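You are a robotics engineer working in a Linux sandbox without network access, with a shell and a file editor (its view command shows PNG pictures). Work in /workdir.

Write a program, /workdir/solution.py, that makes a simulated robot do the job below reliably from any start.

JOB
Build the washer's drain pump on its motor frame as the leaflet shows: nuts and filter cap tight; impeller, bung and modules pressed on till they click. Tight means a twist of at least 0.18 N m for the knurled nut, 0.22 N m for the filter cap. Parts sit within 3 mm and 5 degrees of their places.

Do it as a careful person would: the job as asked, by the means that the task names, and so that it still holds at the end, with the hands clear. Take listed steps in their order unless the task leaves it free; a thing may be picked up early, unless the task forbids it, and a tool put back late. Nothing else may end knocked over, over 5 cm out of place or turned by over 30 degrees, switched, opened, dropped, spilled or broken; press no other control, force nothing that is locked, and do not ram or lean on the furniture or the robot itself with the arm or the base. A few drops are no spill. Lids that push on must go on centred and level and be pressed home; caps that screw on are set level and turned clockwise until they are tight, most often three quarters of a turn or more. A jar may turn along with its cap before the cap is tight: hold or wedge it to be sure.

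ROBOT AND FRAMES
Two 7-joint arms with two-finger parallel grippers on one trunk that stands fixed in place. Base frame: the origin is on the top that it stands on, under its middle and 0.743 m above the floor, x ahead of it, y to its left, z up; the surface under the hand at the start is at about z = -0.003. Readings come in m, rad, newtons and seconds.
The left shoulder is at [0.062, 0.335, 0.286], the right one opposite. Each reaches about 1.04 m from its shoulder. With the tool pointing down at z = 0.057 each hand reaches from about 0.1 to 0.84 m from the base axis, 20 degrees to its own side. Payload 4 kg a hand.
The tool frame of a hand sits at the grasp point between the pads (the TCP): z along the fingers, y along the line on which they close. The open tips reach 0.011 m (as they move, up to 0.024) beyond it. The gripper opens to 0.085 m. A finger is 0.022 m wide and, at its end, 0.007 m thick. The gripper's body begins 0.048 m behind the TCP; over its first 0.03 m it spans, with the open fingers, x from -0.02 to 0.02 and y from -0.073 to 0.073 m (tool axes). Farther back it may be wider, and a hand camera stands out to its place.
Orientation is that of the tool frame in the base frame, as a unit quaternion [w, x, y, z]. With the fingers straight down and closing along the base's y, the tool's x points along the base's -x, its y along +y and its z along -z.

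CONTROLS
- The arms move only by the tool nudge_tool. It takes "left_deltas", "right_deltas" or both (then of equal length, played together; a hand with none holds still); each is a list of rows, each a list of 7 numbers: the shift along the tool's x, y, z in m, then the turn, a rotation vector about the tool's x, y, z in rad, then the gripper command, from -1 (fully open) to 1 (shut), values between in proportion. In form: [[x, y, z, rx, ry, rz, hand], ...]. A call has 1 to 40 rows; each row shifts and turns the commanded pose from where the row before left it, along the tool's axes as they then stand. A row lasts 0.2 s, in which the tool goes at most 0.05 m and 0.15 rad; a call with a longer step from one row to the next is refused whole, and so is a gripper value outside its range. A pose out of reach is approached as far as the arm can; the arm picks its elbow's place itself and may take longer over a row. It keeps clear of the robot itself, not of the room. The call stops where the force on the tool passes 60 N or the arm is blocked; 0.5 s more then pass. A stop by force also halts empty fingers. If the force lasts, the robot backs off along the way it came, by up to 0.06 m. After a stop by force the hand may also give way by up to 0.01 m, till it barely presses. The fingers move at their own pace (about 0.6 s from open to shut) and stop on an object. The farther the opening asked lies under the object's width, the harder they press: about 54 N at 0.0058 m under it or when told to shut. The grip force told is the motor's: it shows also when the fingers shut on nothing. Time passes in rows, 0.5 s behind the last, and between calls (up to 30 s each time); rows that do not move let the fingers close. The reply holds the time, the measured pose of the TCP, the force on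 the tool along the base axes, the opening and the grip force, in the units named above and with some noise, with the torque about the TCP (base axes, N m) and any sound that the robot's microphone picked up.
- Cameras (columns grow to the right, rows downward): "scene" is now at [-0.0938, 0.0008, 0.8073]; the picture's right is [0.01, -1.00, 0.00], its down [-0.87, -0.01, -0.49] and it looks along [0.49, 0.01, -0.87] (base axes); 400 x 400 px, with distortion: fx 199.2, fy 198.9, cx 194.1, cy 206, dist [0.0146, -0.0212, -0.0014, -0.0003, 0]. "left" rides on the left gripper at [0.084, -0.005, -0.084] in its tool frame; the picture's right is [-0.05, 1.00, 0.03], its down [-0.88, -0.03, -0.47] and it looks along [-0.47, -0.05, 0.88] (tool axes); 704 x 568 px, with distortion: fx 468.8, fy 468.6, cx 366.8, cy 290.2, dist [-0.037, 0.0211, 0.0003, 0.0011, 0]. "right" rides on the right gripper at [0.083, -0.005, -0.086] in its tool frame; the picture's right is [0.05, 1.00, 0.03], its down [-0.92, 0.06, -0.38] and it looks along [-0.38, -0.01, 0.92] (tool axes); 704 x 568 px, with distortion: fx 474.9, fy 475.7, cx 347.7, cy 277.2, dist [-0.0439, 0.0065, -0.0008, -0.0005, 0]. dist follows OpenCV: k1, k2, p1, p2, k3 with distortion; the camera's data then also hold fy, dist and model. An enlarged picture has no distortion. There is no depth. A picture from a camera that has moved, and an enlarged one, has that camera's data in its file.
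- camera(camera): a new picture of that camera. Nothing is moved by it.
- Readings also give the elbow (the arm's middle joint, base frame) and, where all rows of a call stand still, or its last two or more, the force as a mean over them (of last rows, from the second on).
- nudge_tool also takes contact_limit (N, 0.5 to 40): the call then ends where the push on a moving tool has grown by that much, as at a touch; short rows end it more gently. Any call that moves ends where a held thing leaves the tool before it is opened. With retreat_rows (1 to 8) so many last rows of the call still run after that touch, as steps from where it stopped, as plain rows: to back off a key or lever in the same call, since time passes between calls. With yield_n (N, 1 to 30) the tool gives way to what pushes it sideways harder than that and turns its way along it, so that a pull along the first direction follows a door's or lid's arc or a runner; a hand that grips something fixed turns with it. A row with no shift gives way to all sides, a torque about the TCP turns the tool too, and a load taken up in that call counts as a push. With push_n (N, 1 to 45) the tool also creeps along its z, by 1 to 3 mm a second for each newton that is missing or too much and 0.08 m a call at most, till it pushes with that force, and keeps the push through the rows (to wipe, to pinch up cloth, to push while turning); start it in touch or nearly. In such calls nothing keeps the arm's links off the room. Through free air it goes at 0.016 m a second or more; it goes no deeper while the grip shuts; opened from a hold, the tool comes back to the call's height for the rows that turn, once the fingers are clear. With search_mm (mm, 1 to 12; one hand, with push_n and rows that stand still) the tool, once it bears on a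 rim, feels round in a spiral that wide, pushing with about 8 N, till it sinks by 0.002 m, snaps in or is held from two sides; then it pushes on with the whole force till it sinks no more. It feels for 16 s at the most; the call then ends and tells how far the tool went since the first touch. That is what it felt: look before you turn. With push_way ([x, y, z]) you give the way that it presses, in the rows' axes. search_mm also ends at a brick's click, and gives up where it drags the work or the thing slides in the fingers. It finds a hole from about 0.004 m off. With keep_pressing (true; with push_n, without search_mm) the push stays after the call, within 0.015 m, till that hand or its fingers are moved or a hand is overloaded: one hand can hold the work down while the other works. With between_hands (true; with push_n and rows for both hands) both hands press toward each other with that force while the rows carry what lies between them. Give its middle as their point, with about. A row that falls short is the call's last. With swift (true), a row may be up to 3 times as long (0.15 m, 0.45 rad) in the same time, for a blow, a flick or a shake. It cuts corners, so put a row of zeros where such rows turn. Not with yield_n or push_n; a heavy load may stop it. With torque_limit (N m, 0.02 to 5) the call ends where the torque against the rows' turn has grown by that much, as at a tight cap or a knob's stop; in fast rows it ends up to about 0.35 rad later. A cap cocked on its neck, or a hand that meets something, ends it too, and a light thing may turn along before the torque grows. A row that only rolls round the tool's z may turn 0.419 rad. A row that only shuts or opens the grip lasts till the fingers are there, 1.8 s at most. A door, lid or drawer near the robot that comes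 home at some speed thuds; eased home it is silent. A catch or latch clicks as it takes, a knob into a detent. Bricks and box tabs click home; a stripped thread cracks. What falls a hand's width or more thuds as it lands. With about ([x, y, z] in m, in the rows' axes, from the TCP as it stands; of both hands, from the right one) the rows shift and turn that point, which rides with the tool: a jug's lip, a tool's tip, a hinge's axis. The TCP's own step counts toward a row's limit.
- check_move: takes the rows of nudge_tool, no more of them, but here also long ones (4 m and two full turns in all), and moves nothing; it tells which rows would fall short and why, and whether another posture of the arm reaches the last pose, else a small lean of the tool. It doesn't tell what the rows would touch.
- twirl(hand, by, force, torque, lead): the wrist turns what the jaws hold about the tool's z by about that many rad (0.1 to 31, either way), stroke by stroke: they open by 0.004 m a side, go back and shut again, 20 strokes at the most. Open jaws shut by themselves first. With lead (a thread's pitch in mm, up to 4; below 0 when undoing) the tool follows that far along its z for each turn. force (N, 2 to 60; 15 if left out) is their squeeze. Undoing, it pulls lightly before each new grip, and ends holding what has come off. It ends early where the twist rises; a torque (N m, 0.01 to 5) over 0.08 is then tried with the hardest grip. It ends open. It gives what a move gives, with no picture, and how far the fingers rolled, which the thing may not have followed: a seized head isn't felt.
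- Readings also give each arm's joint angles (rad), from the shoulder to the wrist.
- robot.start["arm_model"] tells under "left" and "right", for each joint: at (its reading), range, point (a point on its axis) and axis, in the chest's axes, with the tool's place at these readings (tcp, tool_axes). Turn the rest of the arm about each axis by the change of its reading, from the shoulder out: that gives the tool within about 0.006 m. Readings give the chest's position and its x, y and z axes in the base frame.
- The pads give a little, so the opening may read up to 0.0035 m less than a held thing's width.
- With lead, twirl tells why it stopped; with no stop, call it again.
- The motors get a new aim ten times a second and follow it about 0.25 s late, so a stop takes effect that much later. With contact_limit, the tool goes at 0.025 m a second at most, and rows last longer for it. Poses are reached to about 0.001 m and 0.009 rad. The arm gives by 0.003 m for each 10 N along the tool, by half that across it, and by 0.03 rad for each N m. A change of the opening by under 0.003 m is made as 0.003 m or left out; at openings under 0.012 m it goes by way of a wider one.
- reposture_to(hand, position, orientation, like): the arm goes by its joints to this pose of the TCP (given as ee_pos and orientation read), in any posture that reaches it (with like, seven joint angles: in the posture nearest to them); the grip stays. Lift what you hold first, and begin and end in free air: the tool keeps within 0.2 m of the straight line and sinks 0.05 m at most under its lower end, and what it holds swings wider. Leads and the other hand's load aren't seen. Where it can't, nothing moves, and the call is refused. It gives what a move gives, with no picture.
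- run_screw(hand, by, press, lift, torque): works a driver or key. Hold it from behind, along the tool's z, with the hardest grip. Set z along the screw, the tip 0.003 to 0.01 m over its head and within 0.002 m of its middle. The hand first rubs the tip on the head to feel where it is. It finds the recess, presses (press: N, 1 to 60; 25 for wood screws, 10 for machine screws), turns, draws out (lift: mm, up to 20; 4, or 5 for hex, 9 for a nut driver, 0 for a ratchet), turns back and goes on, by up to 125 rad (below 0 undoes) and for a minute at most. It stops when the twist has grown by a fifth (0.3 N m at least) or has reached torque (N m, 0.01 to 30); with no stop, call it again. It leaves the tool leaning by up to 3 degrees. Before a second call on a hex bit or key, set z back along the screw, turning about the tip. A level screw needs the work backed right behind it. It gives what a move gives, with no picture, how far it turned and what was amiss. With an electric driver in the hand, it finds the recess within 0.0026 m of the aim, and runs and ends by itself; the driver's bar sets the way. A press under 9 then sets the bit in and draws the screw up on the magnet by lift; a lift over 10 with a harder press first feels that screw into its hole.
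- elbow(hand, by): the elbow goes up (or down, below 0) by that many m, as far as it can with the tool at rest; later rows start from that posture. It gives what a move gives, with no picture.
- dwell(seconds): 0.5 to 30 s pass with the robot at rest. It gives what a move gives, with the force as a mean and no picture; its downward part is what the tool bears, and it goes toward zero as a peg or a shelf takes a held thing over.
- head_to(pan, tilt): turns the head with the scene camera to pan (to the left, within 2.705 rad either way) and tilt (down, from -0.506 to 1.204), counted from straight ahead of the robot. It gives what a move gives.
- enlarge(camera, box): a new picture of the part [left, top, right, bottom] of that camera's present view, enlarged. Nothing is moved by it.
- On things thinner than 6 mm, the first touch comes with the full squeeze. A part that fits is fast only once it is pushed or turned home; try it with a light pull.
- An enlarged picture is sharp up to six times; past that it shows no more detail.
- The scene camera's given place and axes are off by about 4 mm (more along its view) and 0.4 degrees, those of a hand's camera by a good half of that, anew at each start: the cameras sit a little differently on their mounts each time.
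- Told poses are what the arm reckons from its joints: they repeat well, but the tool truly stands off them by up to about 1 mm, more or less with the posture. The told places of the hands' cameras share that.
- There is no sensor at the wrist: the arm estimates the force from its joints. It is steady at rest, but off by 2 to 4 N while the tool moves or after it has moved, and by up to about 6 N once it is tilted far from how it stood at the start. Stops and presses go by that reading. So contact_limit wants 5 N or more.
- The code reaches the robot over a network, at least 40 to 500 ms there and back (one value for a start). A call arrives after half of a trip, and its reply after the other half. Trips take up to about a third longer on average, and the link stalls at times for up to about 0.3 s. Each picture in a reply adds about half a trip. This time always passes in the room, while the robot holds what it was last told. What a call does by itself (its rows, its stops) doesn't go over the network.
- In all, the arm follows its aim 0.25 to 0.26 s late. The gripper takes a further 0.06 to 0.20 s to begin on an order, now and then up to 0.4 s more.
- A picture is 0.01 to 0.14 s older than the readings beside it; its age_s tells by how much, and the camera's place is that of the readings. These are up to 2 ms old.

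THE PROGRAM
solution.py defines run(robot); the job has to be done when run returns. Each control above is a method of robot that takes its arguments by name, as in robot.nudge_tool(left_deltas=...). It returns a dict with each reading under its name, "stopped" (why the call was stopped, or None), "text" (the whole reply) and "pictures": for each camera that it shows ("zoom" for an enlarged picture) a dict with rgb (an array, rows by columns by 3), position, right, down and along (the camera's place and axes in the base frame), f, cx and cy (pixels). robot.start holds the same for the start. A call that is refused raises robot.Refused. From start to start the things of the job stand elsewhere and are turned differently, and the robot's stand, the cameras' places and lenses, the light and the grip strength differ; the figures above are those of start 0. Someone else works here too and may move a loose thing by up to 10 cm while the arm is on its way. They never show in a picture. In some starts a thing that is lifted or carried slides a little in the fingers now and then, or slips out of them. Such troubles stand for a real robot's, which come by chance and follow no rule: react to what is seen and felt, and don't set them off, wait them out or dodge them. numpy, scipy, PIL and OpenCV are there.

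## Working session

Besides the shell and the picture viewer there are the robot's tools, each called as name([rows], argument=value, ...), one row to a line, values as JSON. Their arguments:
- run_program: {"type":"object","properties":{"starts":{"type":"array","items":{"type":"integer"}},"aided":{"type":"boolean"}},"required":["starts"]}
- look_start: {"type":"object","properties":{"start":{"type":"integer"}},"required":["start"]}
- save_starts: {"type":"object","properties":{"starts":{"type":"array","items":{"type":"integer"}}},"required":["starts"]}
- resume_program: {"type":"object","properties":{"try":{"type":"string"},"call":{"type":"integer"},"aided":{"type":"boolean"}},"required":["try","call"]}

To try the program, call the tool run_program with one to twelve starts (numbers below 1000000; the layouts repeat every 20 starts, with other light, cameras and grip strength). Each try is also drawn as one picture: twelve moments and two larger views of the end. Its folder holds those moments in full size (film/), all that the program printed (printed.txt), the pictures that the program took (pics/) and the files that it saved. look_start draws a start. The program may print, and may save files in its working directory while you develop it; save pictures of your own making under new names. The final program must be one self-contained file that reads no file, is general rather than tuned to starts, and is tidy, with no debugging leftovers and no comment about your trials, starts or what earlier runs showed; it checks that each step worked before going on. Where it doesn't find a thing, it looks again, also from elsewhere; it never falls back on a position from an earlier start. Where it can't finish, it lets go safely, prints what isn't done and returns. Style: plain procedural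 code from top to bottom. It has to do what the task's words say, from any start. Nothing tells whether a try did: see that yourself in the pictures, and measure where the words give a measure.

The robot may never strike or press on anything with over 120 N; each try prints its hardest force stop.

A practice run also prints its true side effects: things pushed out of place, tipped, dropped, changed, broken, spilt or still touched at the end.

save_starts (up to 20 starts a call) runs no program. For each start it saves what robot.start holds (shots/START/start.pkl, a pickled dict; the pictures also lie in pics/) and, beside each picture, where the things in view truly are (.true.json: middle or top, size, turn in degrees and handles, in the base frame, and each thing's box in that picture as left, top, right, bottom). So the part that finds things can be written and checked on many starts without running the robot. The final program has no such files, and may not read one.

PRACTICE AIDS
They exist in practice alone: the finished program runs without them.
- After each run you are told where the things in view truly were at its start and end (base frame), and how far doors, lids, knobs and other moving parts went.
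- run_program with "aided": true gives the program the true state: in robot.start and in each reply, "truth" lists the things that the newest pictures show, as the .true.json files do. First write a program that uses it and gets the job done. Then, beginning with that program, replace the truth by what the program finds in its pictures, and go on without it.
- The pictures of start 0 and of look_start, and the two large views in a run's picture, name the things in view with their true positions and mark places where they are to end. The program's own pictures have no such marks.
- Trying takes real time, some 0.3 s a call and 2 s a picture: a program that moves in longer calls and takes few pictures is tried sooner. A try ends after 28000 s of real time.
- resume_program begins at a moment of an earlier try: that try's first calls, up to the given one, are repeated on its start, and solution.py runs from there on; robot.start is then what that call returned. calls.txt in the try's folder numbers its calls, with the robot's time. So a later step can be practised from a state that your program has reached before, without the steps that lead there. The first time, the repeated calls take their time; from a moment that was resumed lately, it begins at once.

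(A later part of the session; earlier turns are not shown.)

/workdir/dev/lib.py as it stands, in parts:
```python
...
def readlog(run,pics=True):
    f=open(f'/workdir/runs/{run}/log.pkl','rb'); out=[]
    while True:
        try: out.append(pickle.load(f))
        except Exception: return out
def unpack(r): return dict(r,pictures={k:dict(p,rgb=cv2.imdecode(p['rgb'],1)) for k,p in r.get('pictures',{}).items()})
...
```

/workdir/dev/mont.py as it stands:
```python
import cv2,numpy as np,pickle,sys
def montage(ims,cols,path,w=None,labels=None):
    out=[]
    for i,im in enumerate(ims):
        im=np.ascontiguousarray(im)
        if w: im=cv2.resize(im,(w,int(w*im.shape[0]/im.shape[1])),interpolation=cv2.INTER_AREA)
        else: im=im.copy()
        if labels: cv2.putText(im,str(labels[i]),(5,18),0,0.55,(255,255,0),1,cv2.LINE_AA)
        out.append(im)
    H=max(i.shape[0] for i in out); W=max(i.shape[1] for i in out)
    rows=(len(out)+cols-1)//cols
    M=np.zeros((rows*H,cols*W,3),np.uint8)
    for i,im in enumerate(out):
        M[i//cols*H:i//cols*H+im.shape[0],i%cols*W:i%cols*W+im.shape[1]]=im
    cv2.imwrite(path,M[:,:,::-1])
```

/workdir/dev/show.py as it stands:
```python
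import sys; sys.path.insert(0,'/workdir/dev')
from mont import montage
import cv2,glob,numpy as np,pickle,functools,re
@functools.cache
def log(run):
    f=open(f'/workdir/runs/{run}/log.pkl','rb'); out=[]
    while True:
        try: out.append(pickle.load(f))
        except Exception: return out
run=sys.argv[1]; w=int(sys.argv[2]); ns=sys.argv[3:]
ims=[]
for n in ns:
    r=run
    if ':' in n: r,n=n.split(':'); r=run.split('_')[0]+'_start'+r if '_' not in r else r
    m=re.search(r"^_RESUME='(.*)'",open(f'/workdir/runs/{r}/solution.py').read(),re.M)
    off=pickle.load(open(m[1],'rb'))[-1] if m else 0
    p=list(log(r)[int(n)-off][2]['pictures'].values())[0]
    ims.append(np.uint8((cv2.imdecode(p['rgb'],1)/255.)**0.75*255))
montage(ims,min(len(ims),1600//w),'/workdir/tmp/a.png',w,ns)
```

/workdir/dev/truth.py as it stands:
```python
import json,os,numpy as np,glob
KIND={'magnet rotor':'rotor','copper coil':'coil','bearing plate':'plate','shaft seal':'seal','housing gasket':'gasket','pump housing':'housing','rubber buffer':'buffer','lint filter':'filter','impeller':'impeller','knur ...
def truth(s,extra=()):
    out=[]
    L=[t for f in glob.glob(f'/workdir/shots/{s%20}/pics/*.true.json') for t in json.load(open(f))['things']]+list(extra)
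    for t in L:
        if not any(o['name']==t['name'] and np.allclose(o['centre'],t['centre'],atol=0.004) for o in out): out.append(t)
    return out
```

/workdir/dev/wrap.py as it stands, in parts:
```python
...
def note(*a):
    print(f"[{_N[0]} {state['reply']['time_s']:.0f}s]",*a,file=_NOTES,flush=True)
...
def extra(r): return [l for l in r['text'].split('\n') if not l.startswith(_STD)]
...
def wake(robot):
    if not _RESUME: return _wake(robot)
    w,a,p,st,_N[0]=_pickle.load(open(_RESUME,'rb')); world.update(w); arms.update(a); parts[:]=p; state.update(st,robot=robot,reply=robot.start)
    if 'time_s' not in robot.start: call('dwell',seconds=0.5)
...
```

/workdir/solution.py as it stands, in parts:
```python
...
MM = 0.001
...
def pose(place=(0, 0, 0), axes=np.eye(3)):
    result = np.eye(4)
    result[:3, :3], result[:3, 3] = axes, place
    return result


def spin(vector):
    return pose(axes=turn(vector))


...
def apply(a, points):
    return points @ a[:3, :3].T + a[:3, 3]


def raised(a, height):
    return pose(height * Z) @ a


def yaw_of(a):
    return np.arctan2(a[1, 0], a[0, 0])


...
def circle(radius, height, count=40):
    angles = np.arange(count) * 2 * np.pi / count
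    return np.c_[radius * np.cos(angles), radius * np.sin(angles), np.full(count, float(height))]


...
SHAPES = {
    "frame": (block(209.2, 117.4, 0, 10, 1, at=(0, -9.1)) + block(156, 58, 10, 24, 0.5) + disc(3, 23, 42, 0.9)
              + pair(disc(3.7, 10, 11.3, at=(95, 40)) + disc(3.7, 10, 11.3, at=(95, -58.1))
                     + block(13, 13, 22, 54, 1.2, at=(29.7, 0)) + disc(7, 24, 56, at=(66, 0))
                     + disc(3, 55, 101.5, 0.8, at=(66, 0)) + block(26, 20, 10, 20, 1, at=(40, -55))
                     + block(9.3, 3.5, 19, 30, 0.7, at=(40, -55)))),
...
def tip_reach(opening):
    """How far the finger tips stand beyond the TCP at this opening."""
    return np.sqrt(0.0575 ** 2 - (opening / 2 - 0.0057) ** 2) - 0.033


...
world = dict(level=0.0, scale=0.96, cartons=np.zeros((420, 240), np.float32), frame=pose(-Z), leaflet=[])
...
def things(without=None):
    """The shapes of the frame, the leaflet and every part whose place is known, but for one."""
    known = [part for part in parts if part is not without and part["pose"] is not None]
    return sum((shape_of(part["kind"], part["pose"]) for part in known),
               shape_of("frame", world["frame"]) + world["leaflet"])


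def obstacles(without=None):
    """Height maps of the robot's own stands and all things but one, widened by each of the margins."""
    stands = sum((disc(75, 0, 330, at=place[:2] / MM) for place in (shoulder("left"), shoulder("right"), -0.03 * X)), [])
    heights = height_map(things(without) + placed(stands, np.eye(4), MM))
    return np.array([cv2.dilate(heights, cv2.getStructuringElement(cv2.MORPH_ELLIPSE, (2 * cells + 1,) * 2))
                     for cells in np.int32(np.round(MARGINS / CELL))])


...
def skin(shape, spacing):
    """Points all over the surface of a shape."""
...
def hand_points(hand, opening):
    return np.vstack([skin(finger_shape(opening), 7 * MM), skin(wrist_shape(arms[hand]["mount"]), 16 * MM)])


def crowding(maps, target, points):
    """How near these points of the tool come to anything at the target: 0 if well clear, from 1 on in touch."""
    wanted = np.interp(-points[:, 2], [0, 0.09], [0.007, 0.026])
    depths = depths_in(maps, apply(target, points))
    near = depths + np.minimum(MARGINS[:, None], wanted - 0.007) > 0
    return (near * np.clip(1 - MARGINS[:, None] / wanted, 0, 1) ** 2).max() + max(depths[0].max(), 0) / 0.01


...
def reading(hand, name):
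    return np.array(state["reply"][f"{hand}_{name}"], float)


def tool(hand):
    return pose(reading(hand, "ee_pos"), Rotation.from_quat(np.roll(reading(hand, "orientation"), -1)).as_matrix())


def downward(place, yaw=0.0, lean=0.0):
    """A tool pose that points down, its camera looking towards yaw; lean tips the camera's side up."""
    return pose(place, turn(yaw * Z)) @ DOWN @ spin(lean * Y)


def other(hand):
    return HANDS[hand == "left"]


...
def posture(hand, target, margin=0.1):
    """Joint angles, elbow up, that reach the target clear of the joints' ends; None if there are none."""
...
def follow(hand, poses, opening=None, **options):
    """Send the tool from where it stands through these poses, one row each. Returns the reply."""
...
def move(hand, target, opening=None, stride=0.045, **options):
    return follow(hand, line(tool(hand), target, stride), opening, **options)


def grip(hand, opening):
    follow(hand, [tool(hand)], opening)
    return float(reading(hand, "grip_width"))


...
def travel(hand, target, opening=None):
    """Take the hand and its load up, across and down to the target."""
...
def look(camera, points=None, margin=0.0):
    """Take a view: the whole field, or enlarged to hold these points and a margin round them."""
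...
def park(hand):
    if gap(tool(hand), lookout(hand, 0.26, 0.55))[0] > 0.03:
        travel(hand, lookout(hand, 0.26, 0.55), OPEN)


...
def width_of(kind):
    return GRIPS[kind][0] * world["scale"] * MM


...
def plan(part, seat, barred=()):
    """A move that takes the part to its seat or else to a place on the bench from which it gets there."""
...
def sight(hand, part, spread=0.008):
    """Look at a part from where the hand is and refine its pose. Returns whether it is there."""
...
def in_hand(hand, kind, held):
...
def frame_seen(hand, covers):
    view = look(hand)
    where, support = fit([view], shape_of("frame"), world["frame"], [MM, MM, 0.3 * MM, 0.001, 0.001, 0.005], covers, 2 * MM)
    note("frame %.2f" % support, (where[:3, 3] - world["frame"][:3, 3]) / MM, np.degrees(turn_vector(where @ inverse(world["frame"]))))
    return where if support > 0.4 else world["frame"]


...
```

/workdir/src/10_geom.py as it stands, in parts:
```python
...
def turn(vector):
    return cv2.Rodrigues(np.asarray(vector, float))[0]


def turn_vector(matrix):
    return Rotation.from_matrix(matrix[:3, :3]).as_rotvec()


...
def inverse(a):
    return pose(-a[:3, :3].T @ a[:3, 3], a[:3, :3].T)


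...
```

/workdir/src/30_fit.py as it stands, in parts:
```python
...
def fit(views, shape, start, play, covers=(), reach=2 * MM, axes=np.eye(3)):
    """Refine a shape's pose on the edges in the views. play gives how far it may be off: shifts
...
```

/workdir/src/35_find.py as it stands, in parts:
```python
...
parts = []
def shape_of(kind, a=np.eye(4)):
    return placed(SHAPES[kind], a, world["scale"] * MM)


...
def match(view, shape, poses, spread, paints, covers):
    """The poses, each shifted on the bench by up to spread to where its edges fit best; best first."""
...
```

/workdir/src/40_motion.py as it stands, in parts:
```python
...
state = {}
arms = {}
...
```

View /workdir/tmp/a.png

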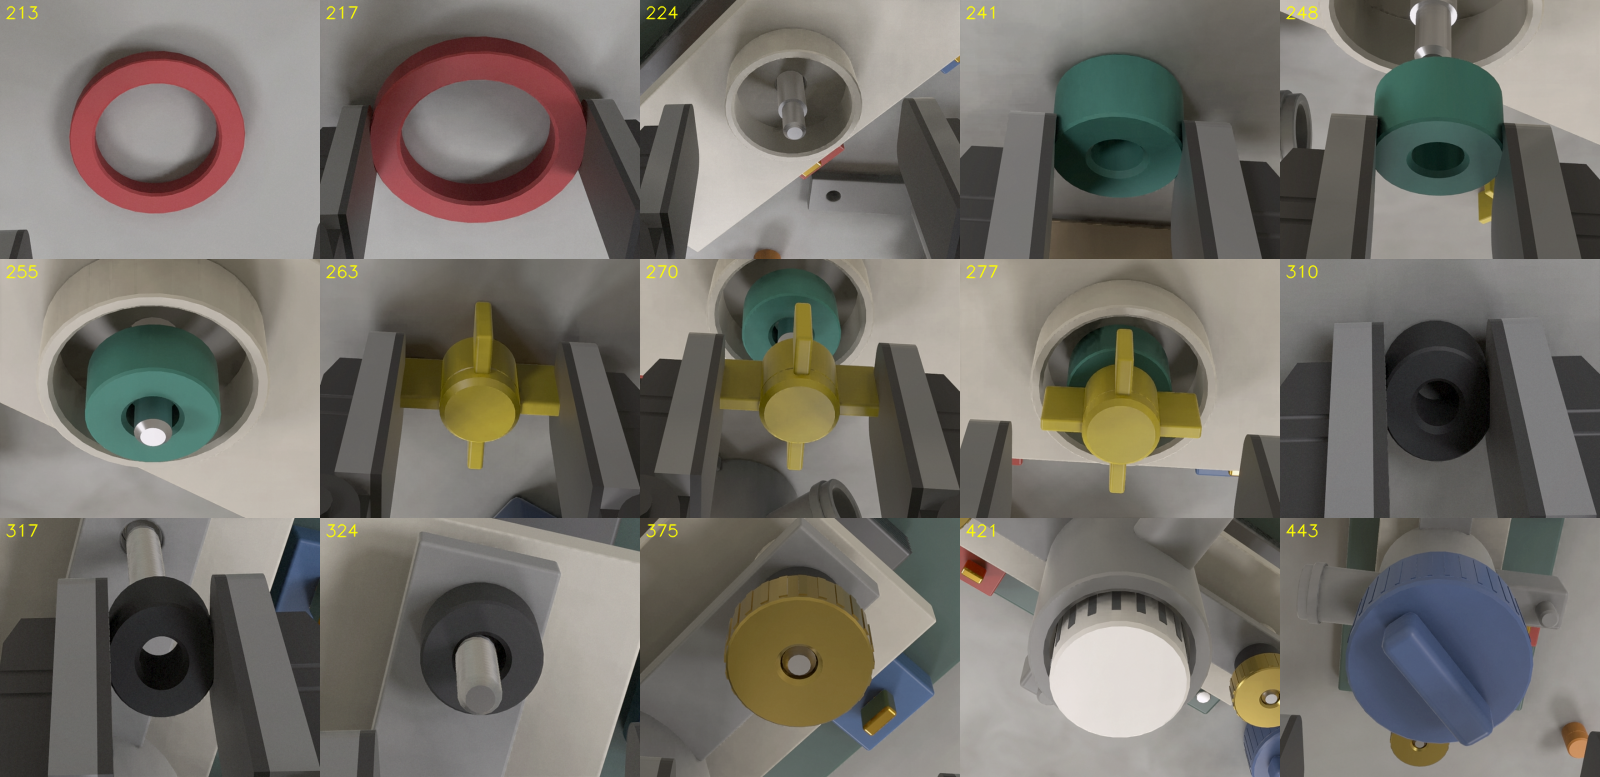

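```bash
cd /workdir && grep CHECK runs/013_start0/notes.txt | tr '\n' ' '; sed -n '205,208p' runs/013_start0/calls.txt; cat > dev/e8.py <<'E'
def run(robot):
    wake(robot); h='left'
    part=[p for p in parts if p['kind']=='gasket'][0]; seat=world['frame']@pose(64*MM*world['scale']*Z)
    step=plan(part,seat); h=step['hand']; park(other(h)); w=width_of('gasket')
    def see(what): look(h,apply(tool(h),circle(0.04,0.015)+off),0.006); note(what,reading(h,'grip_width'),reading(h,'grip_force'))
    off=0*Y
    for sq in (3.5,5,8):
        travel(h,raised(part['pose']@step['grasp'],0.05),w+0.008); sight(h,part); T=part['pose']@step['grasp']
        move(h,T,stride=0.005,contact_limit=8); grip(h,w-sq*MM); see(f'sq{sq}')
        note(extra(move(h,raised(T,0.05),stride=0.015))); 
        note(extra(move(h,raised(T,0.05)@pose(0.04*X)))); note(extra(move(h,raised(T,0.05)))); see('up')
        move(h,raised(T,0.001),stride=0.005,contact_limit=8); grip(h,w+0.008)
    travel(h,raised(part['pose']@step['grasp'],0.05),0.018); sight(h,part)
    T=part['pose']@step['grasp']@pose((0,0.0235,tip_reach(w)-tip_reach(0.008)-0.0015)); off=-0.0235*Y
    move(h,raised(T,0.02)); move(h,T,stride=0.005,contact_limit=8); see('open'); grip(h,0.009); see('wall9')
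    note(extra(move(h,raised(T,0.05),stride=0.015))); see('up'); move(h,T,stride=0.005,contact_limit=8); grip(h,0.004); see('wall4')
    note(extra(move(h,raised(T,0.05),stride=0.015))); see('up')
    look('scene',apply(tool(h),circle(0.04,0.015)+off),0.006); note('scene')
E
cat src/*.py dev/e8.py dev/wrap.py > solution.py; echo "_RESUME='/workdir/runs/013_start0/ck04.pkl'" >> solution.py
```

```text
[116 160s] CHECKPOINT 0 [137 217s] CHECKPOINT 1 [162 255s] CHECKPOINT 2 [184 281s] CHECKPOINT 3 [206 312s] CHECKPOINT 4 [230 344s] CHECKPOINT 5 [255 396s] CHECKPOINT 6 [277 424s] CHECKPOINT 7 [302 460s] CHECKPOINT 8 [324 490s] CHECKPOINT 9 [350 535s] CHECKPOINT 10 [375 727s] CHECKPOINT 11 [399 916s] CHECKPOINT 12 [421 949s] CHECKPOINT 13 [443 1032s] CHECKPOINT 14 205 311.8 s nudge_tool
206 311.9 s enlarge
207 312.8 s check_move
208 317.9 s nudge_tool
```

resume_program(try="013_start0", call=206)

```text
start 0: the program ran to its end; ended at 386 s after 62 calls; force stops 0; side effects: dp gasket is still touched; picture: runs/014_start0/film.png
truly, at the start (base frame, m): magnet rotor middle [0.548, 0.143, 0.029], turned -99.0 degrees; copper coil middle [0.515, -0.181, 0.011], turned 139.0 degrees; copper coil middle [0.634, -0.453, 0.011], turned 159.0 degrees; bearing plate middle [0.255, 0.31, 0.008], turned -103.0 degrees; shaft seal middle [0.437, -0.479, 0.003], turned -131.0 degrees; housing gasket middle [0.351, 0.165, 0.001]; pump housing middle [0.342, -0.029, 0.028], turned -139.0 degrees; rubber buffer middle [0.442, 0.163, 0.002], turned 29.0 degrees; lint filter middle [0.35, -0.299, 0.019], turned 68.0 degrees; impeller middle [0.353, -0.165, 0.004], turned 74.0 degrees; knurled nut middle [0.204, 0.179, 0.005], turned -17.0 degrees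; knurled nut middle [0.548, -0.154, 0.005], turned 23.0 degrees; filter cap middle [0.433, -0.202, 0.018], turned -67.0 degrees; drain bung middle [0.376, 0.076, 0.006], turned 44.0 degrees; cut-out module middle [0.434, -0.27, 0.005], turned -12.0 degrees; capacitor module middle [0.352, -0.216, 0.005], turned 132.0 degrees
truly, at the end (base frame, m): magnet rotor middle [0.485, -0.043, 0.052], turned -111.0 degrees; copper coil middle [0.484, -0.013, 0.035], turned -179.0 degrees; bearing plate middle [0.484, -0.043, 0.063], turned -89.0 degrees; shaft seal middle [0.437, -0.479, 0.003], turned -131.0 degrees; housing gasket middle [0.343, 0.159, 0.046]; pump housing middle [0.342, -0.029, 0.028], turned -139.0 degrees; rubber buffer middle [0.442, 0.163, 0.002], turned 29.0 degrees; rubber buffer middle [0.296, -0.331, 0.002], turned -78.0 degrees; lint filter middle [0.35, -0.299, 0.019], turned 68.0 degrees; impeller middle [0.353, -0.165, 0.004], turned 74.0 degrees; knurled nut middle [0.204, 0.179, 0.005], turned -17.0 degrees; knurled nut middle [0.548, -0.154, 0.005], turned 23.0 degrees; filter cap middle [0.433, -0.202, 0.018], turned -67.0 degrees; drain bung middle [0.376, 0.076, 0.006], turned 44.0 degrees; cut-out module middle [0.434, -0.27, 0.005], turned -12.0 degrees; capacitor module middle [0.352, -0.216, 0.005], turned 132.0 degrees
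```

```bash
cd /workdir; cut -c1-200 runs/014_start0/notes.txt | grep -v '\[\]$'; python dev/show.py 014_start0 320 $(grep -E "\] (sq|up|open|wall|scene)" runs/014_start0/notes.txt | sed 's/\[\([0-9]*\) .*/\1/')
```

```text
[213 324s] sight gasket left score 0.99 [-0.11  0.28  0.08] [ 0.04  0.09 -0.02]
[216 329s] sq3.5 0.0524 1.4
[220 332s] up 0.0524 0.0
[227 340s] sight gasket left score 0.99 [-4.24 -3.74 -0.33] [-0.01  0.11 -0.22]
[230 344s] sq5 0.0505 0.5
[234 348s] up 0.0505 0.0
[241 356s] sight gasket left score 0.00 [-13.69   2.86  -0.01] [-0.    0.    0.51]
[244 360s] sq8 0.048 1.1
[248 364s] up 0.0477 0.2
[255 373s] sight gasket left score 0.01 [-6.61 16.59  0.01] [-0.    0.01  2.43]
[258 376s] open 0.0177 0.4
[260 377s] wall9 0.0093 0.1
[262 379s] up 0.0093 0.1
[265 384s] wall4 0.0019 49.1
[267 385s] up 0.0019 48.8
[268 385s] scene
```

View /workdir/tmp/a.png

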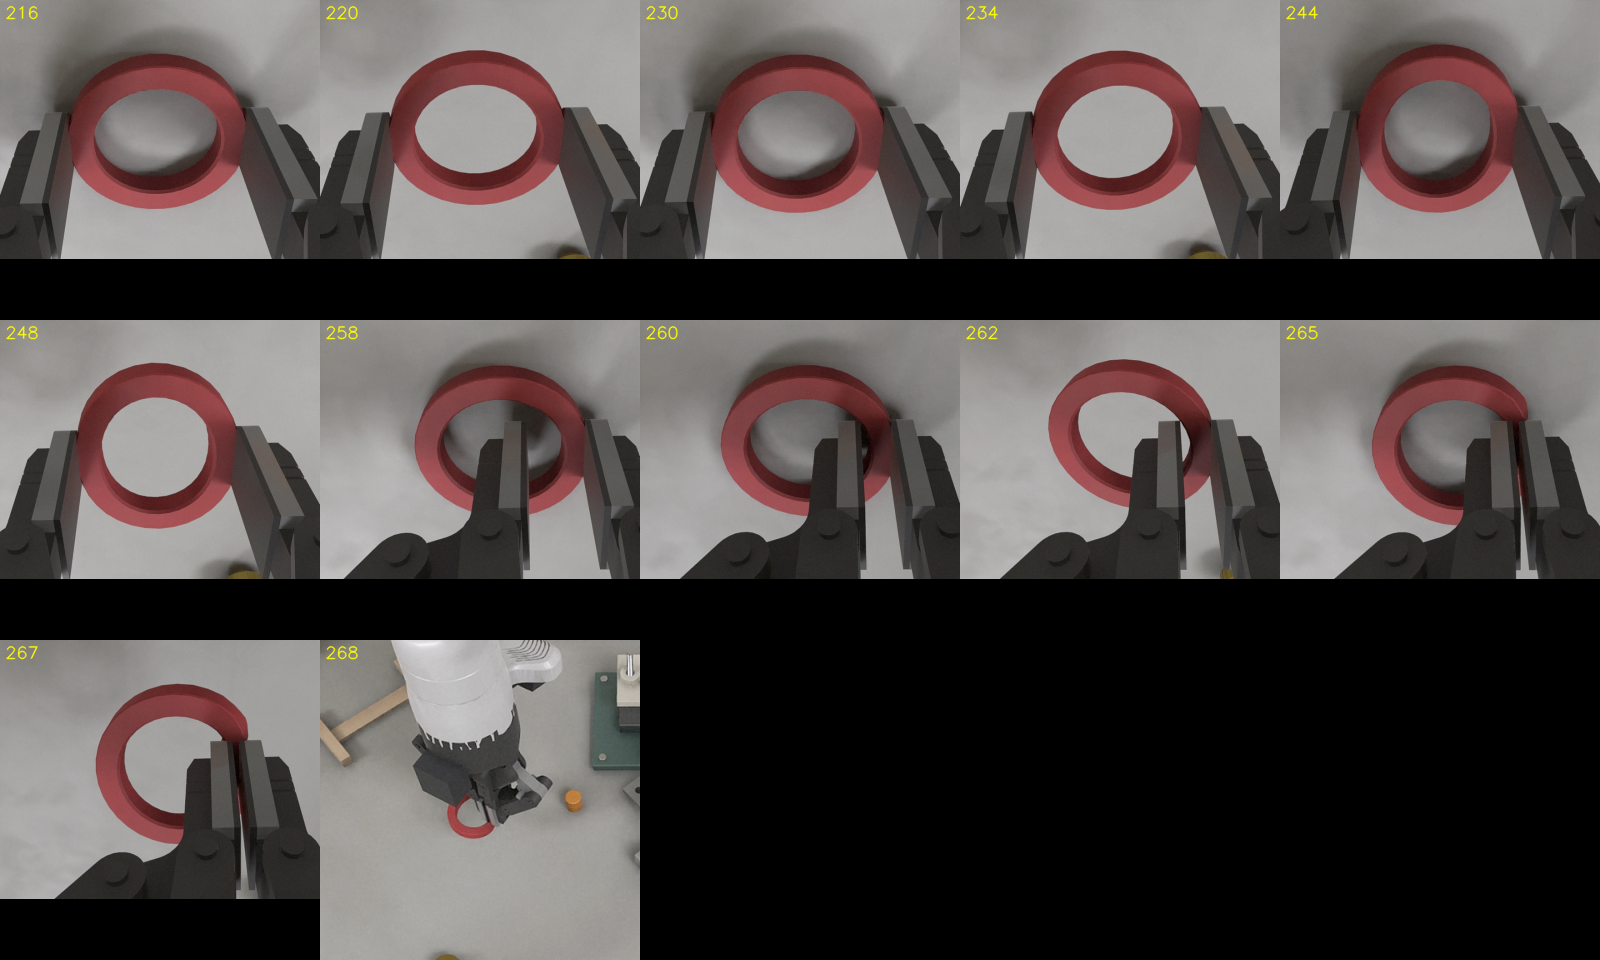

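```bash
cd /workdir && cat > tmp/m.py <<'E'
exec(open('/workdir/dev/lib.py').read())
L=readlog('013_start0')
w,a,p,st,n=pickle.load(open('runs/013_start0/ck07.pkl','rb')); world.update(w); arms.update(a); parts[:]=p; state.update(st)
def view_at(L,n):
    name,k,r=L[n]; h=k['camera']; state['reply']=[x[2] for x in L[:n] if isinstance(x[2],dict) and 'time_s' in x[2]][-1]
    class R:
        Refused=Exception
        def enlarge(s,**k): return unpack(r)
    state['robot']=R(); return look(h)
F=pose([-0.6*MM,1.0*MM,0.4*MM])@world['frame']; s=world['scale']*MM
for n,kind,zs,cov in ((255,'seal',(64,70,75,79),'plate'),(277,'impeller',(76,78,80),''),(277,'seal',(64,66,68),'plate impeller'),(421,'filter',(100,),'housing'),(443,'cap',(121,),''),(375,'nut',(87,),'')):
    v=view_at(L,n)
    covers=sum((shape_of(c,F@pose({'plate':56,'impeller':78,'housing':72}[c]*s*Z)) for c in cov.split()),[])
    for z in zs:
        g=[F@pose([66*s*(kind=='nut'),0,z*s],turn(a*Z)) for a in (np.arange(0,3.14,0.1) if kind=='cap' else [0])]
        g=match(v,shape_of(kind),g,0.001,None,covers)[0][0]; g[:2,3]=apply(F,np.array([66*s*(kind=='nut'),0,0]))[:2]
        wh,su=fit([v],shape_of(kind),g,[0.1*MM,0.1*MM,3*MM,0.02,0.02,0.05],covers)
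        r=inverse(F)@wh; print(n,kind,z,r[:3,3]/s,np.degrees(turn_vector(r)),'%.2f'%su)
E
python tmp/m.py; sed -n '/^def view_at/,/return look/p' tmp/m.py >> dev/lib.py; python dev/show.py 014_start0 400 227 241 255
```

```text
255 seal 64 [ 0.011  0.014 62.504] [ 0.454 -0.587 -0.237] 0.31
255 seal 70 [-0.293  0.006 72.666] [1.031 1.142 0.139] 0.98
255 seal 75 [-0.296  0.011 72.673] [1.034 1.14  0.156] 0.98
255 seal 79 [-0.106 -0.053 78.179] [-0.001  0.309 -0.235] 0.27
277 impeller 76 [-0.132  0.145 77.954] [ 1.334 -0.146 -0.011] 0.97
277 impeller 78 [-0.13   0.148 77.962] [ 1.329 -0.154 -0.009] 0.97
277 impeller 80 [-0.13   0.151 77.969] [ 1.323 -0.154 -0.008] 0.97
277 seal 64 [-0.006 -0.023 63.515] [-0.22  -0.016  0.059] 0.46
277 seal 66 [-0.003  0.013 67.577] [ 0.291 -1.923  0.333] 0.58
277 seal 68 [-0.     0.014 67.594] [ 0.273 -1.951  0.333] 0.56
421 filter 100 [ -0.651  -0.333 103.309] [-1.097  1.938 -0.722] 0.52
443 cap 121 [ -0.151   0.267 120.601] [ 0.185  0.767 42.654] 0.64
375 nut 87 [66.019 -0.039 87.482] [ 0.154  0.005 -0.661] 0.98
```

View /workdir/tmp/a.png

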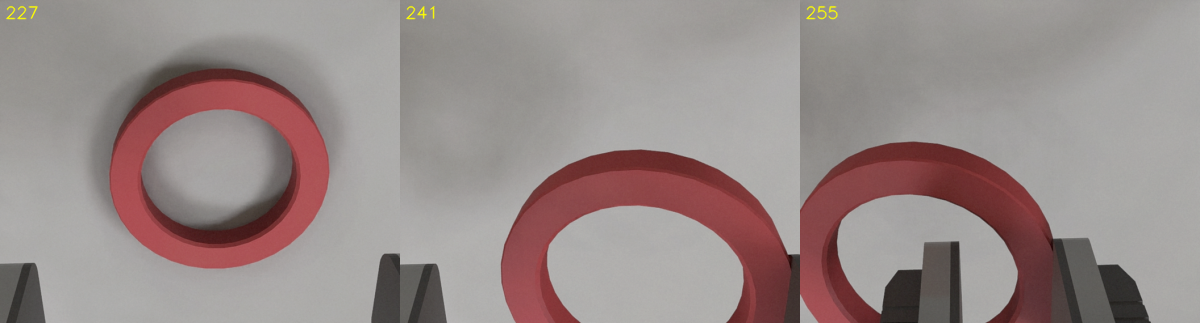

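```bash
cd /workdir && python dev/show.py 014_start0 704 234 258; python - <<'E'
exec(open('/workdir/dev/lib.py').read())
L=readlog('014_start0')
for i in range(14,36):
    n,k,r=L[i]
    if 'time_s' in r: print(i+206,n,len(k['left_deltas']),r['time_s'],r['left_ee_pos'],r['left_grip_width'],r['left_grip_force'],r['left_wrist_force'],r['stopped'])
E
```

```text
221 nudge_tool 10 335.2 [0.3513, 0.1651, 0.0204] 0.0524 1.3 [0.2, 1.8, 1.1] None
222 nudge_tool 1 336.3 [0.3511, 0.1654, 0.0192] 0.0635 0.0 [0.2, 0.3, -2.7] None
223 nudge_tool 2 337.4 [0.3507, 0.1656, 0.0955] 0.0635 0.1 [-2.1, 2.4, -1.2] None
225 nudge_tool 3 338.9 [0.3519, 0.1636, 0.0947] 0.0635 0.1 [0.3, -0.7, -1.2] None
226 nudge_tool 2 340.0 [0.3509, 0.1655, 0.0682] 0.0635 0.2 [-0.2, 1.5, -0.5] None
228 nudge_tool 11 343.4 [0.3464, 0.1608, 0.019] 0.0635 0.1 [0.7, 0.9, -0.8] None
229 nudge_tool 1 344.4 [0.3475, 0.1607, 0.0188] 0.0505 0.5 [0.4, 0.8, -0.9] None
231 nudge_tool 4 346.2 [0.3467, 0.1621, 0.0686] 0.0505 0.2 [-1.4, 0.3, -0.6] None
232 nudge_tool 1 347.1 [0.3819, 0.1408, 0.0681] 0.0505 0.0 [1.0, 1.8, -2.7] None
233 nudge_tool 1 348.0 [0.3458, 0.1604, 0.0678] 0.0505 0.0 [0.4, 2.0, -0.6] None
235 nudge_tool 10 351.0 [0.3475, 0.1612, 0.0206] 0.0508 0.2 [0.2, 0.8, 1.2] None
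236 nudge_tool 1 352.1 [0.3475, 0.1614, 0.0206] 0.0635 0.1 [0.0, 1.2, -2.0] None
237 nudge_tool 2 353.2 [0.3477, 0.1607, 0.0949] 0.0635 0.0 [-0.7, 0.5, -2.5] None
239 nudge_tool 3 354.7 [0.3469, 0.1613, 0.0941] 0.0635 0.0 [0.1, 0.9, -1.2] None
240 nudge_tool 2 355.8 [0.3472, 0.161, 0.0683] 0.0635 0.0 [0.3, 2.2, -1.9] None
```

View /workdir/tmp/a.png

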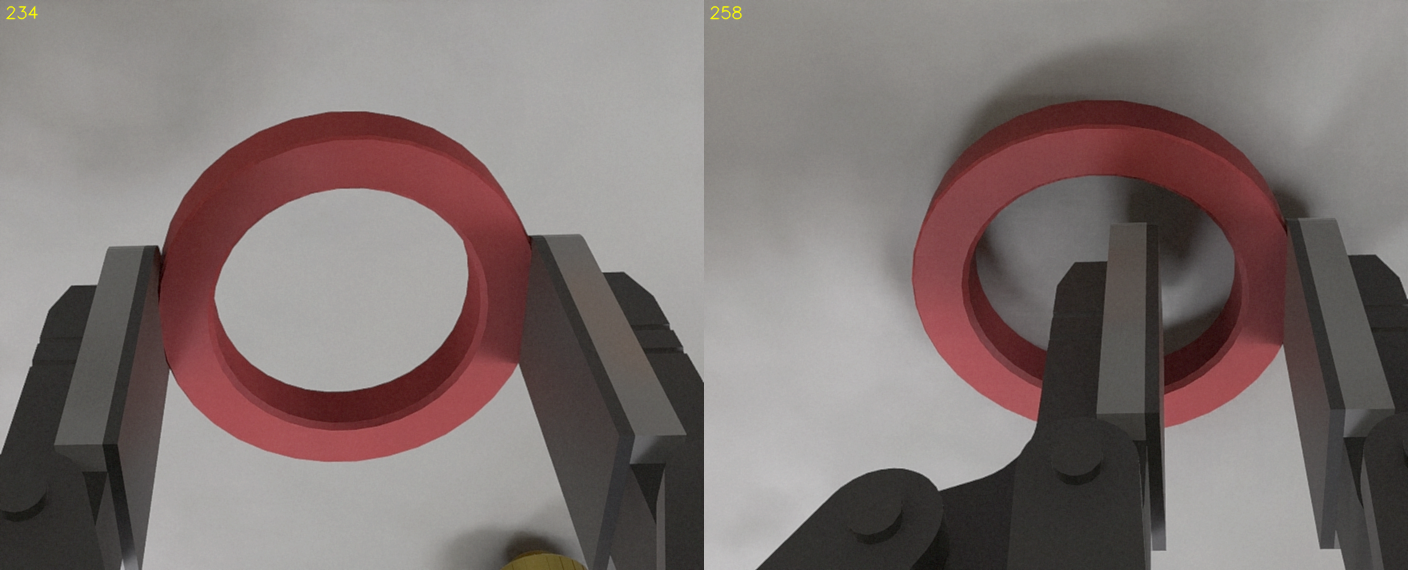

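```bash
cd /workdir && cat > dev/e8.py <<'E'
def zfit(h,part,F,zs):
    s=world['scale']*MM; k=part['kind']
    v=look(h,apply(F,s*np.vstack([circle(32,60),circle(32,90)])),0.004)
    r=[fit([v],shape_of(k),F@pose(z*s*Z),[0.4*MM,0.4*MM,3*MM,0.1,0.1,0.05],things(part)) for z in zs]
    wh,su=max(r,key=lambda e:e[1]); r=inverse(F)@wh; note('pic zfit',k,r[:3,3]/s,np.degrees(turn_vector(r)),'%.2f'%su)
def run(robot):
    wake(robot); s=world['scale']*MM
    def see(what): look(h,apply(tool(h),circle(0.04,0.015)),0.006); note('pic',what,reading(h,'grip_width'),reading(h,'grip_force'),reading(h,'wrist_force'))
    def tipz(): return apply(inverse(F)@tool(h),tip_reach(reading(h,'grip_width'))*Z)/s
    for kind,z,entry,sq,po in (('gasket',64,77,3.5,41),('seal',73,88,1.8,9.5)):
        part=[p for p in parts if p['kind']==kind][0]; seat=world['frame']@pose(z*s*Z)
        step=plan(part,seat); h=step['hand']; park(other(h)); w=width_of(kind)
        travel(h,raised(part['pose']@step['grasp'],0.05),w+0.008); sight(h,part); T=part['pose']@step['grasp']
        move(h,T,stride=0.005,contact_limit=8); grip(h,w-sq*MM)
        held=inverse(tool(h))@part['pose']; part['pose']=None; arms[h]['load']=apply(held,skin(shape_of(kind),0.008))
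        move(h,raised(T,0.03),stride=0.015)
        travel(h,raised(step['goal']@inverse(held),(entry-z+12)*s)); see('over'); held=in_hand(h,kind,held)
        F=frame_seen(h,things()[len(SHAPES['frame']):]); G=F@inverse(world['frame'])@step['goal']@inverse(held)
        for _ in range(2): move(h,raised(G,(entry-z+2)*s)); note((tool(h)[:3,3]-G[:3,3])/MM)
        note(move(h,G,stride=0.002,contact_limit=15)['stopped'],(tool(h)[:3,3]-G[:3,3])/MM); see('down')
        grip(h,w+0.008); see('open'); grip(h,w+0.025); see('wide')
        move(h,raised(G,0.04),stride=0.01); part['pose']=step['goal']; zfit(h,part,F,range(64,82,3))
        P=downward(apply(F,(64+(8 if kind=='gasket' else 11))*s*Z)+tip_reach(po*s)*Z,yaw_of(G)+np.pi)
        if posture(h,P) is None: P=P@spin(np.pi*Z)
        travel(h,raised(P,0.025),po*s); move(h,raised(P,0.018))
        note(move(h,raised(P,-0.006),stride=0.002,contact_limit=15)['stopped'],tipz()); see('pressed')
        move(h,raised(P,0.04),stride=0.01); zfit(h,part,F,range(64,82,3))
E
cat src/*.py dev/e8.py dev/wrap.py > solution.py; echo "_RESUME='/workdir/runs/013_start0/ck04.pkl'" >> solution.py
```

```text
(no output)
```

resume_program(try="013_start0", call=206)

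```text
start 0: the program ran to its end; ended at 400 s after 71 calls; force stops 0; side effects: none; picture: runs/015_start0/film.png
truly, at the start (base frame, m): magnet rotor middle [0.548, 0.143, 0.029], turned -99.0 degrees; copper coil middle [0.515, -0.181, 0.011], turned 139.0 degrees; copper coil middle [0.634, -0.453, 0.011], turned 159.0 degrees; bearing plate middle [0.255, 0.31, 0.008], turned -103.0 degrees; shaft seal middle [0.437, -0.479, 0.003], turned -131.0 degrees; housing gasket middle [0.351, 0.165, 0.001]; pump housing middle [0.342, -0.029, 0.028], turned -139.0 degrees; rubber buffer middle [0.442, 0.163, 0.002], turned 29.0 degrees; lint filter middle [0.35, -0.299, 0.019], turned 68.0 degrees; impeller middle [0.353, -0.165, 0.004], turned 74.0 degrees; knurled nut middle [0.204, 0.179, 0.005], turned -17.0 degrees; knurled nut middle [0.548, -0.154, 0.005], turned 23.0 degrees; filter cap middle [0.433, -0.202, 0.018], turned -67.0 degrees; drain bung middle [0.376, 0.076, 0.006], turned 44.0 degrees; cut-out module middle [0.434, -0.27, 0.005], turned -12.0 degrees; capacitor module middle [0.352, -0.216, 0.005], turned 132.0 degrees
truly, at the end (base frame, m): magnet rotor middle [0.484, -0.043, 0.052], turned -111.0 degrees; bearing plate middle [0.484, -0.043, 0.063], turned -89.0 degrees; shaft seal middle [0.485, -0.044, 0.079], turned 166.0 degrees; housing gasket middle [0.484, -0.043, 0.064]; pump housing middle [0.342, -0.029, 0.028], turned -139.0 degrees; lint filter middle [0.35, -0.299, 0.019], turned 68.0 degrees; impeller middle [0.353, -0.165, 0.004], turned 74.0 degrees; knurled nut middle [0.204, 0.179, 0.005], turned -17.0 degrees; knurled nut middle [0.548, -0.154, 0.005], turned 23.0 degrees; filter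 cap middle [0.433, -0.202, 0.018], turned -67.0 degrees; drain bung middle [0.376, 0.076, 0.006], turned 44.0 degrees; cut-out module middle [0.434, -0.27, 0.005], turned -12.0 degrees; capacitor module middle [0.352, -0.216, 0.005], turned 132.0 degrees; leaflet middle [0.703, -0.04, 0.133], turned -89.0 degrees; drain hose pack middle [0.357, 0.5, 0.026], turned -87.0 degrees; ribbed rest middle [0.484, 0.285, 0.004], turned -50.0 degrees
```

```bash
cd /workdir; cut -c1-200 runs/015_start0/notes.txt | grep -v '\[\]$'; python dev/show.py 015_start0 320 $(grep -E "\] pic" runs/015_start0/notes.txt | sed 's/\[\([0-9]*\) .*/\1/')
```

```text
[213 324s] sight gasket left score 0.99 [-0.12  0.4   0.15] [0.05 0.09 0.56]
[221 335s] pic over 0.0524 0.1 [-0.1  1.6 -1.8]
[222 335s] in hand 0.44 [2.39 0.49 0.11] [-0.08  0.38 -0.4 ]
[222 335s] in hand 0.99 [-0.11 -0.01  3.08] [ 0.29 -0.99 -0.41]
[223 335s] frame 0.74 [ 0.51 -0.12  0.17] [-0.13  0.03 -0.01]
[224 337s] [-0.26  0.41 14.86]
[225 338s] [ 0.54 -0.39 15.36]
[226 340s] None [-0.06  0.11  1.46]
[227 340s] pic down 0.0524 1.1 [-0.7  1.1  2.8]
[229 342s] pic open 0.0632 0.0 [ 0.6  1.4 -2. ]
[231 343s] pic wide 0.0803 0.1 [ 0.3  1.3 -2.7]
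[233 345s] pic zfit gasket [ 0.06  0.12 64.56] [ 0.86 -0.9   0.83] 0.98
[238 352s] None [ 1.08 -0.05 70.23]
[239 352s] pic pressed 0.0409 0.8 [-0.5  2.1  4.8]
[241 354s] pic zfit gasket [ 0.11 -1.16 63.77] [-0.13 -0.29 -0.32] 0.98
[249 369s] sight seal right score 0.94 [-0.59  0.28  0.55] [-0.1  -0.02 -0.03]
[257 381s] pic over 0.0208 4.1 [ 1.1 -0.6 -0.4]
[258 381s] in hand 0.98 [ 0.19 -0.36 -0.  ] [-0.   -0.05  0.15]
[258 381s] in hand 0.98 [-0.03 -0.33  0.28] [-0.13 -0.38 -0.19]
[259 381s] frame 0.65 [-0.83  0.14 -0.97] [-0.11 -0.02 -0.1 ]
[260 383s] [-0.29 -0.61 16.94]
[261 384s] [ 0.01  0.69 16.84]
[262 386s] None [0.81 0.39 3.64]
[263 386s] pic down 0.0208 5.5 [-1.2 -1.2  7. ]
[265 388s] pic open 0.0295 0.1 [ 0.4 -0.5 -0.2]
[267 389s] pic wide 0.0468 0.1 [ 0.4 -0.5 -0.2]
[269 391s] pic zfit seal [ 0.17  0.62 81.  ] [-1.36 -1.73  0.11] 0.99
[274 398s] stopped in row 7 (right hand): the force on the tool changed by as much as was asked; the commanded pose now lies on the row's line, as far along as the tool got [-0.57  0.57 89.99]
[275 398s] pic pressed 0.0096 0.1 [ 1.6 -1.5  0.8]
[277 400s] pic zfit seal [-0.3   1.07 79.53] [-0.85  0.15 -0.15] 0.98
```

View /workdir/tmp/a.png

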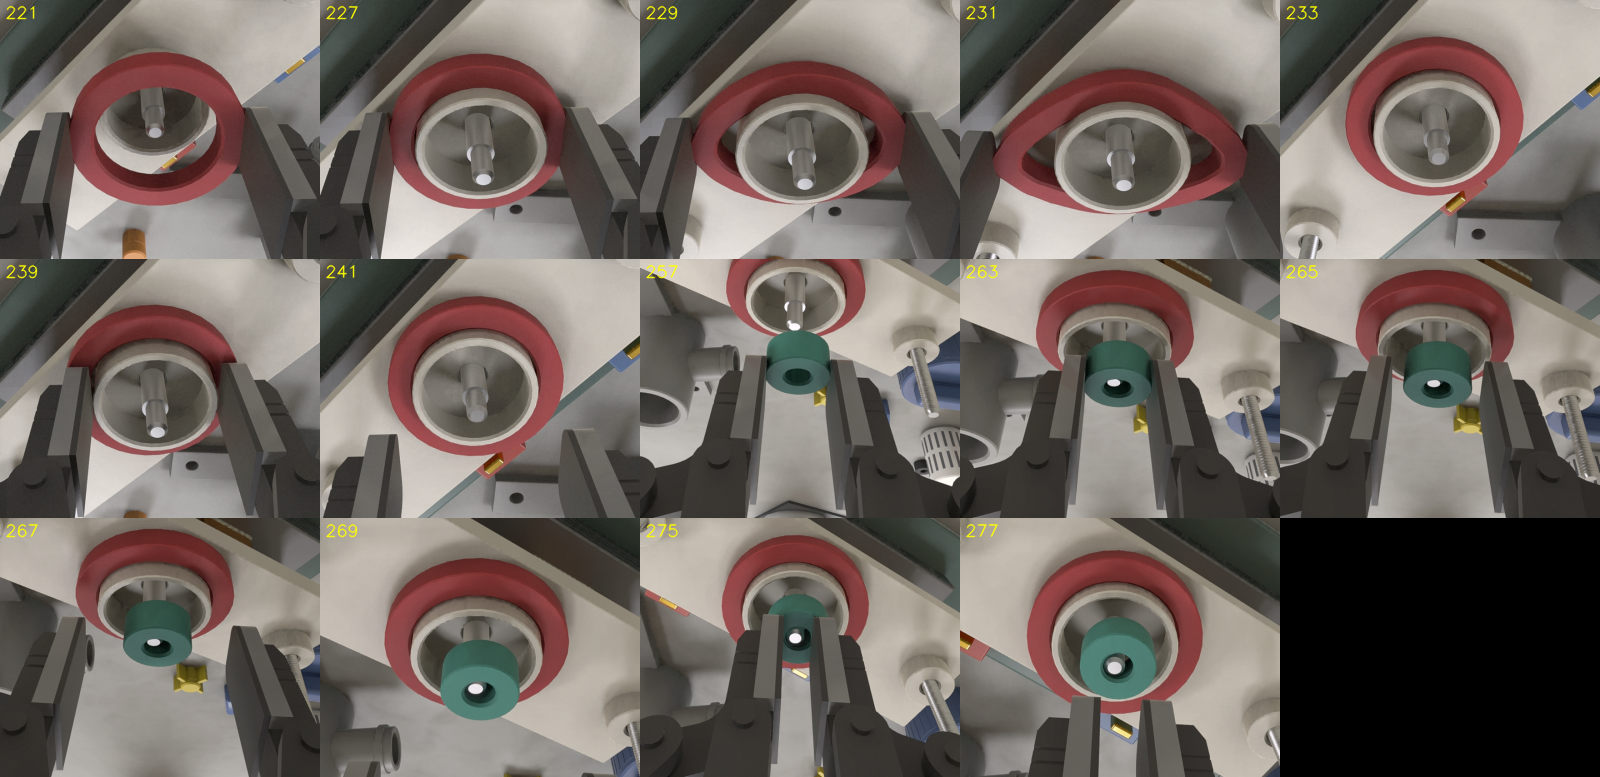

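```bash
cd /workdir && python - <<'E'
s=open('dev/e8.py').read()
s=s.replace("('gasket',64,77,3.5,41),('seal',73,88,1.8,9.5)","('gasket',64,77,5,41),('seal',73,88,3,9.5)")
a=s.index("        note(move(h,G,stride=0.002")
s=s[:a]+'''        if kind=='gasket':
            move(h,G,stride=0.002,contact_limit=15); see('down'); grip(h,w+0.012); see('open')
            maps=obstacles(); G=min((G@pose(d*X) for d in (0.028,-0.028)),key=lambda t:crowding(maps,t,hand_points(h,w+0.012)))
            move(h,G,stride=0.005); see('slid'); move(h,raised(G,0.04),stride=0.01); part['pose']=step['goal']; zfit(h,part,F,range(64,82,3)); continue
        for d in range(12,-1,-2):
            T=raised(G,d*MM); follow(h,[T,T,T]); note('held',(tool(h)[:3,3]-G[:3,3])/MM+73*Z,reading(h,'wrist_force'),reading(h,'grip_width'),reading(h,'grip_force'),extra(state['reply']))
        grip(h,w+0.008)
        move(h,raised(G,0.04),stride=0.01); part['pose']=step['goal']; zfit(h,part,F,range(64,82,3))
        P=downward(apply(F,75*s*Z)+tip_reach(po*s)*Z,yaw_of(G)+np.pi)
        if posture(h,P) is None: P=P@spin(np.pi*Z)
        travel(h,raised(P,0.025),po*s); move(h,raised(P,0.02)); move(h,raised(P,0.018))
        for d in range(16,-12,-2):
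            T=raised(P,d*MM); follow(h,[T,T,T]); note(d,tipz(),reading(h,'wrist_force'),extra(state['reply']))
            if reading(h,'wrist_force')[2]>35: break
        see('pressed')
        move(h,raised(P,0.04),stride=0.01); zfit(h,part,F,range(64,82,3))
'''
open('dev/e8.py','w').write(s)
E
cat src/*.py dev/e8.py dev/wrap.py > solution.py; echo "_RESUME='/workdir/runs/013_start0/ck04.pkl'" >> solution.py
```

```text
(no output)
```

resume_program(try="013_start0", call=206)

```text
start 0: the program ran to its end; ended at 411 s after 77 calls; force stops 0; side effects: the hand isn't clear of dp plate; picture: runs/016_start0/film.png
truly, at the start (base frame, m): magnet rotor middle [0.548, 0.143, 0.029], turned -99.0 degrees; copper coil middle [0.515, -0.181, 0.011], turned 139.0 degrees; copper coil middle [0.634, -0.453, 0.011], turned 159.0 degrees; bearing plate middle [0.255, 0.31, 0.008], turned -103.0 degrees; shaft seal middle [0.437, -0.479, 0.003], turned -131.0 degrees; housing gasket middle [0.351, 0.165, 0.001]; pump housing middle [0.342, -0.029, 0.028], turned -139.0 degrees; rubber buffer middle [0.442, 0.163, 0.002], turned 29.0 degrees; lint filter middle [0.35, -0.299, 0.019], turned 68.0 degrees; impeller middle [0.353, -0.165, 0.004], turned 74.0 degrees; knurled nut middle [0.204, 0.179, 0.005], turned -17.0 degrees; knurled nut middle [0.548, -0.154, 0.005], turned 23.0 degrees; filter cap middle [0.433, -0.202, 0.018], turned -67.0 degrees; drain bung middle [0.376, 0.076, 0.006], turned 44.0 degrees; cut-out module middle [0.434, -0.27, 0.005], turned -12.0 degrees; capacitor module middle [0.352, -0.216, 0.005], turned 132.0 degrees
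truly, at the end (base frame, m): magnet rotor middle [0.484, -0.044, 0.053], turned -111.0 degrees; bearing plate middle [0.484, -0.044, 0.063], turned -89.0 degrees; shaft seal middle [0.484, -0.044, 0.066], turned 168.0 degrees; housing gasket middle [0.484, -0.042, 0.064]; pump housing middle [0.342, -0.029, 0.028], turned -139.0 degrees; lint filter middle [0.35, -0.299, 0.019], turned 68.0 degrees; impeller middle [0.353, -0.165, 0.004], turned 74.0 degrees; knurled nut middle [0.204, 0.179, 0.005], turned -17.0 degrees; knurled nut middle [0.548, -0.154, 0.005], turned 23.0 degrees; filter cap middle [0.433, -0.202, 0.018], turned -67.0 degrees; drain bung middle [0.376, 0.076, 0.006], turned 44.0 degrees; cut-out module middle [0.434, -0.27, 0.005], turned -12.0 degrees; capacitor module middle [0.352, -0.216, 0.005], turned 132.0 degrees; leaflet middle [0.703, -0.04, 0.133], turned -89.0 degrees; ribbed rest middle [0.484, 0.285, 0.004], turned -50.0 degrees; drain hose pack middle [0.357, 0.5, 0.026], turned -87.0 degrees
```

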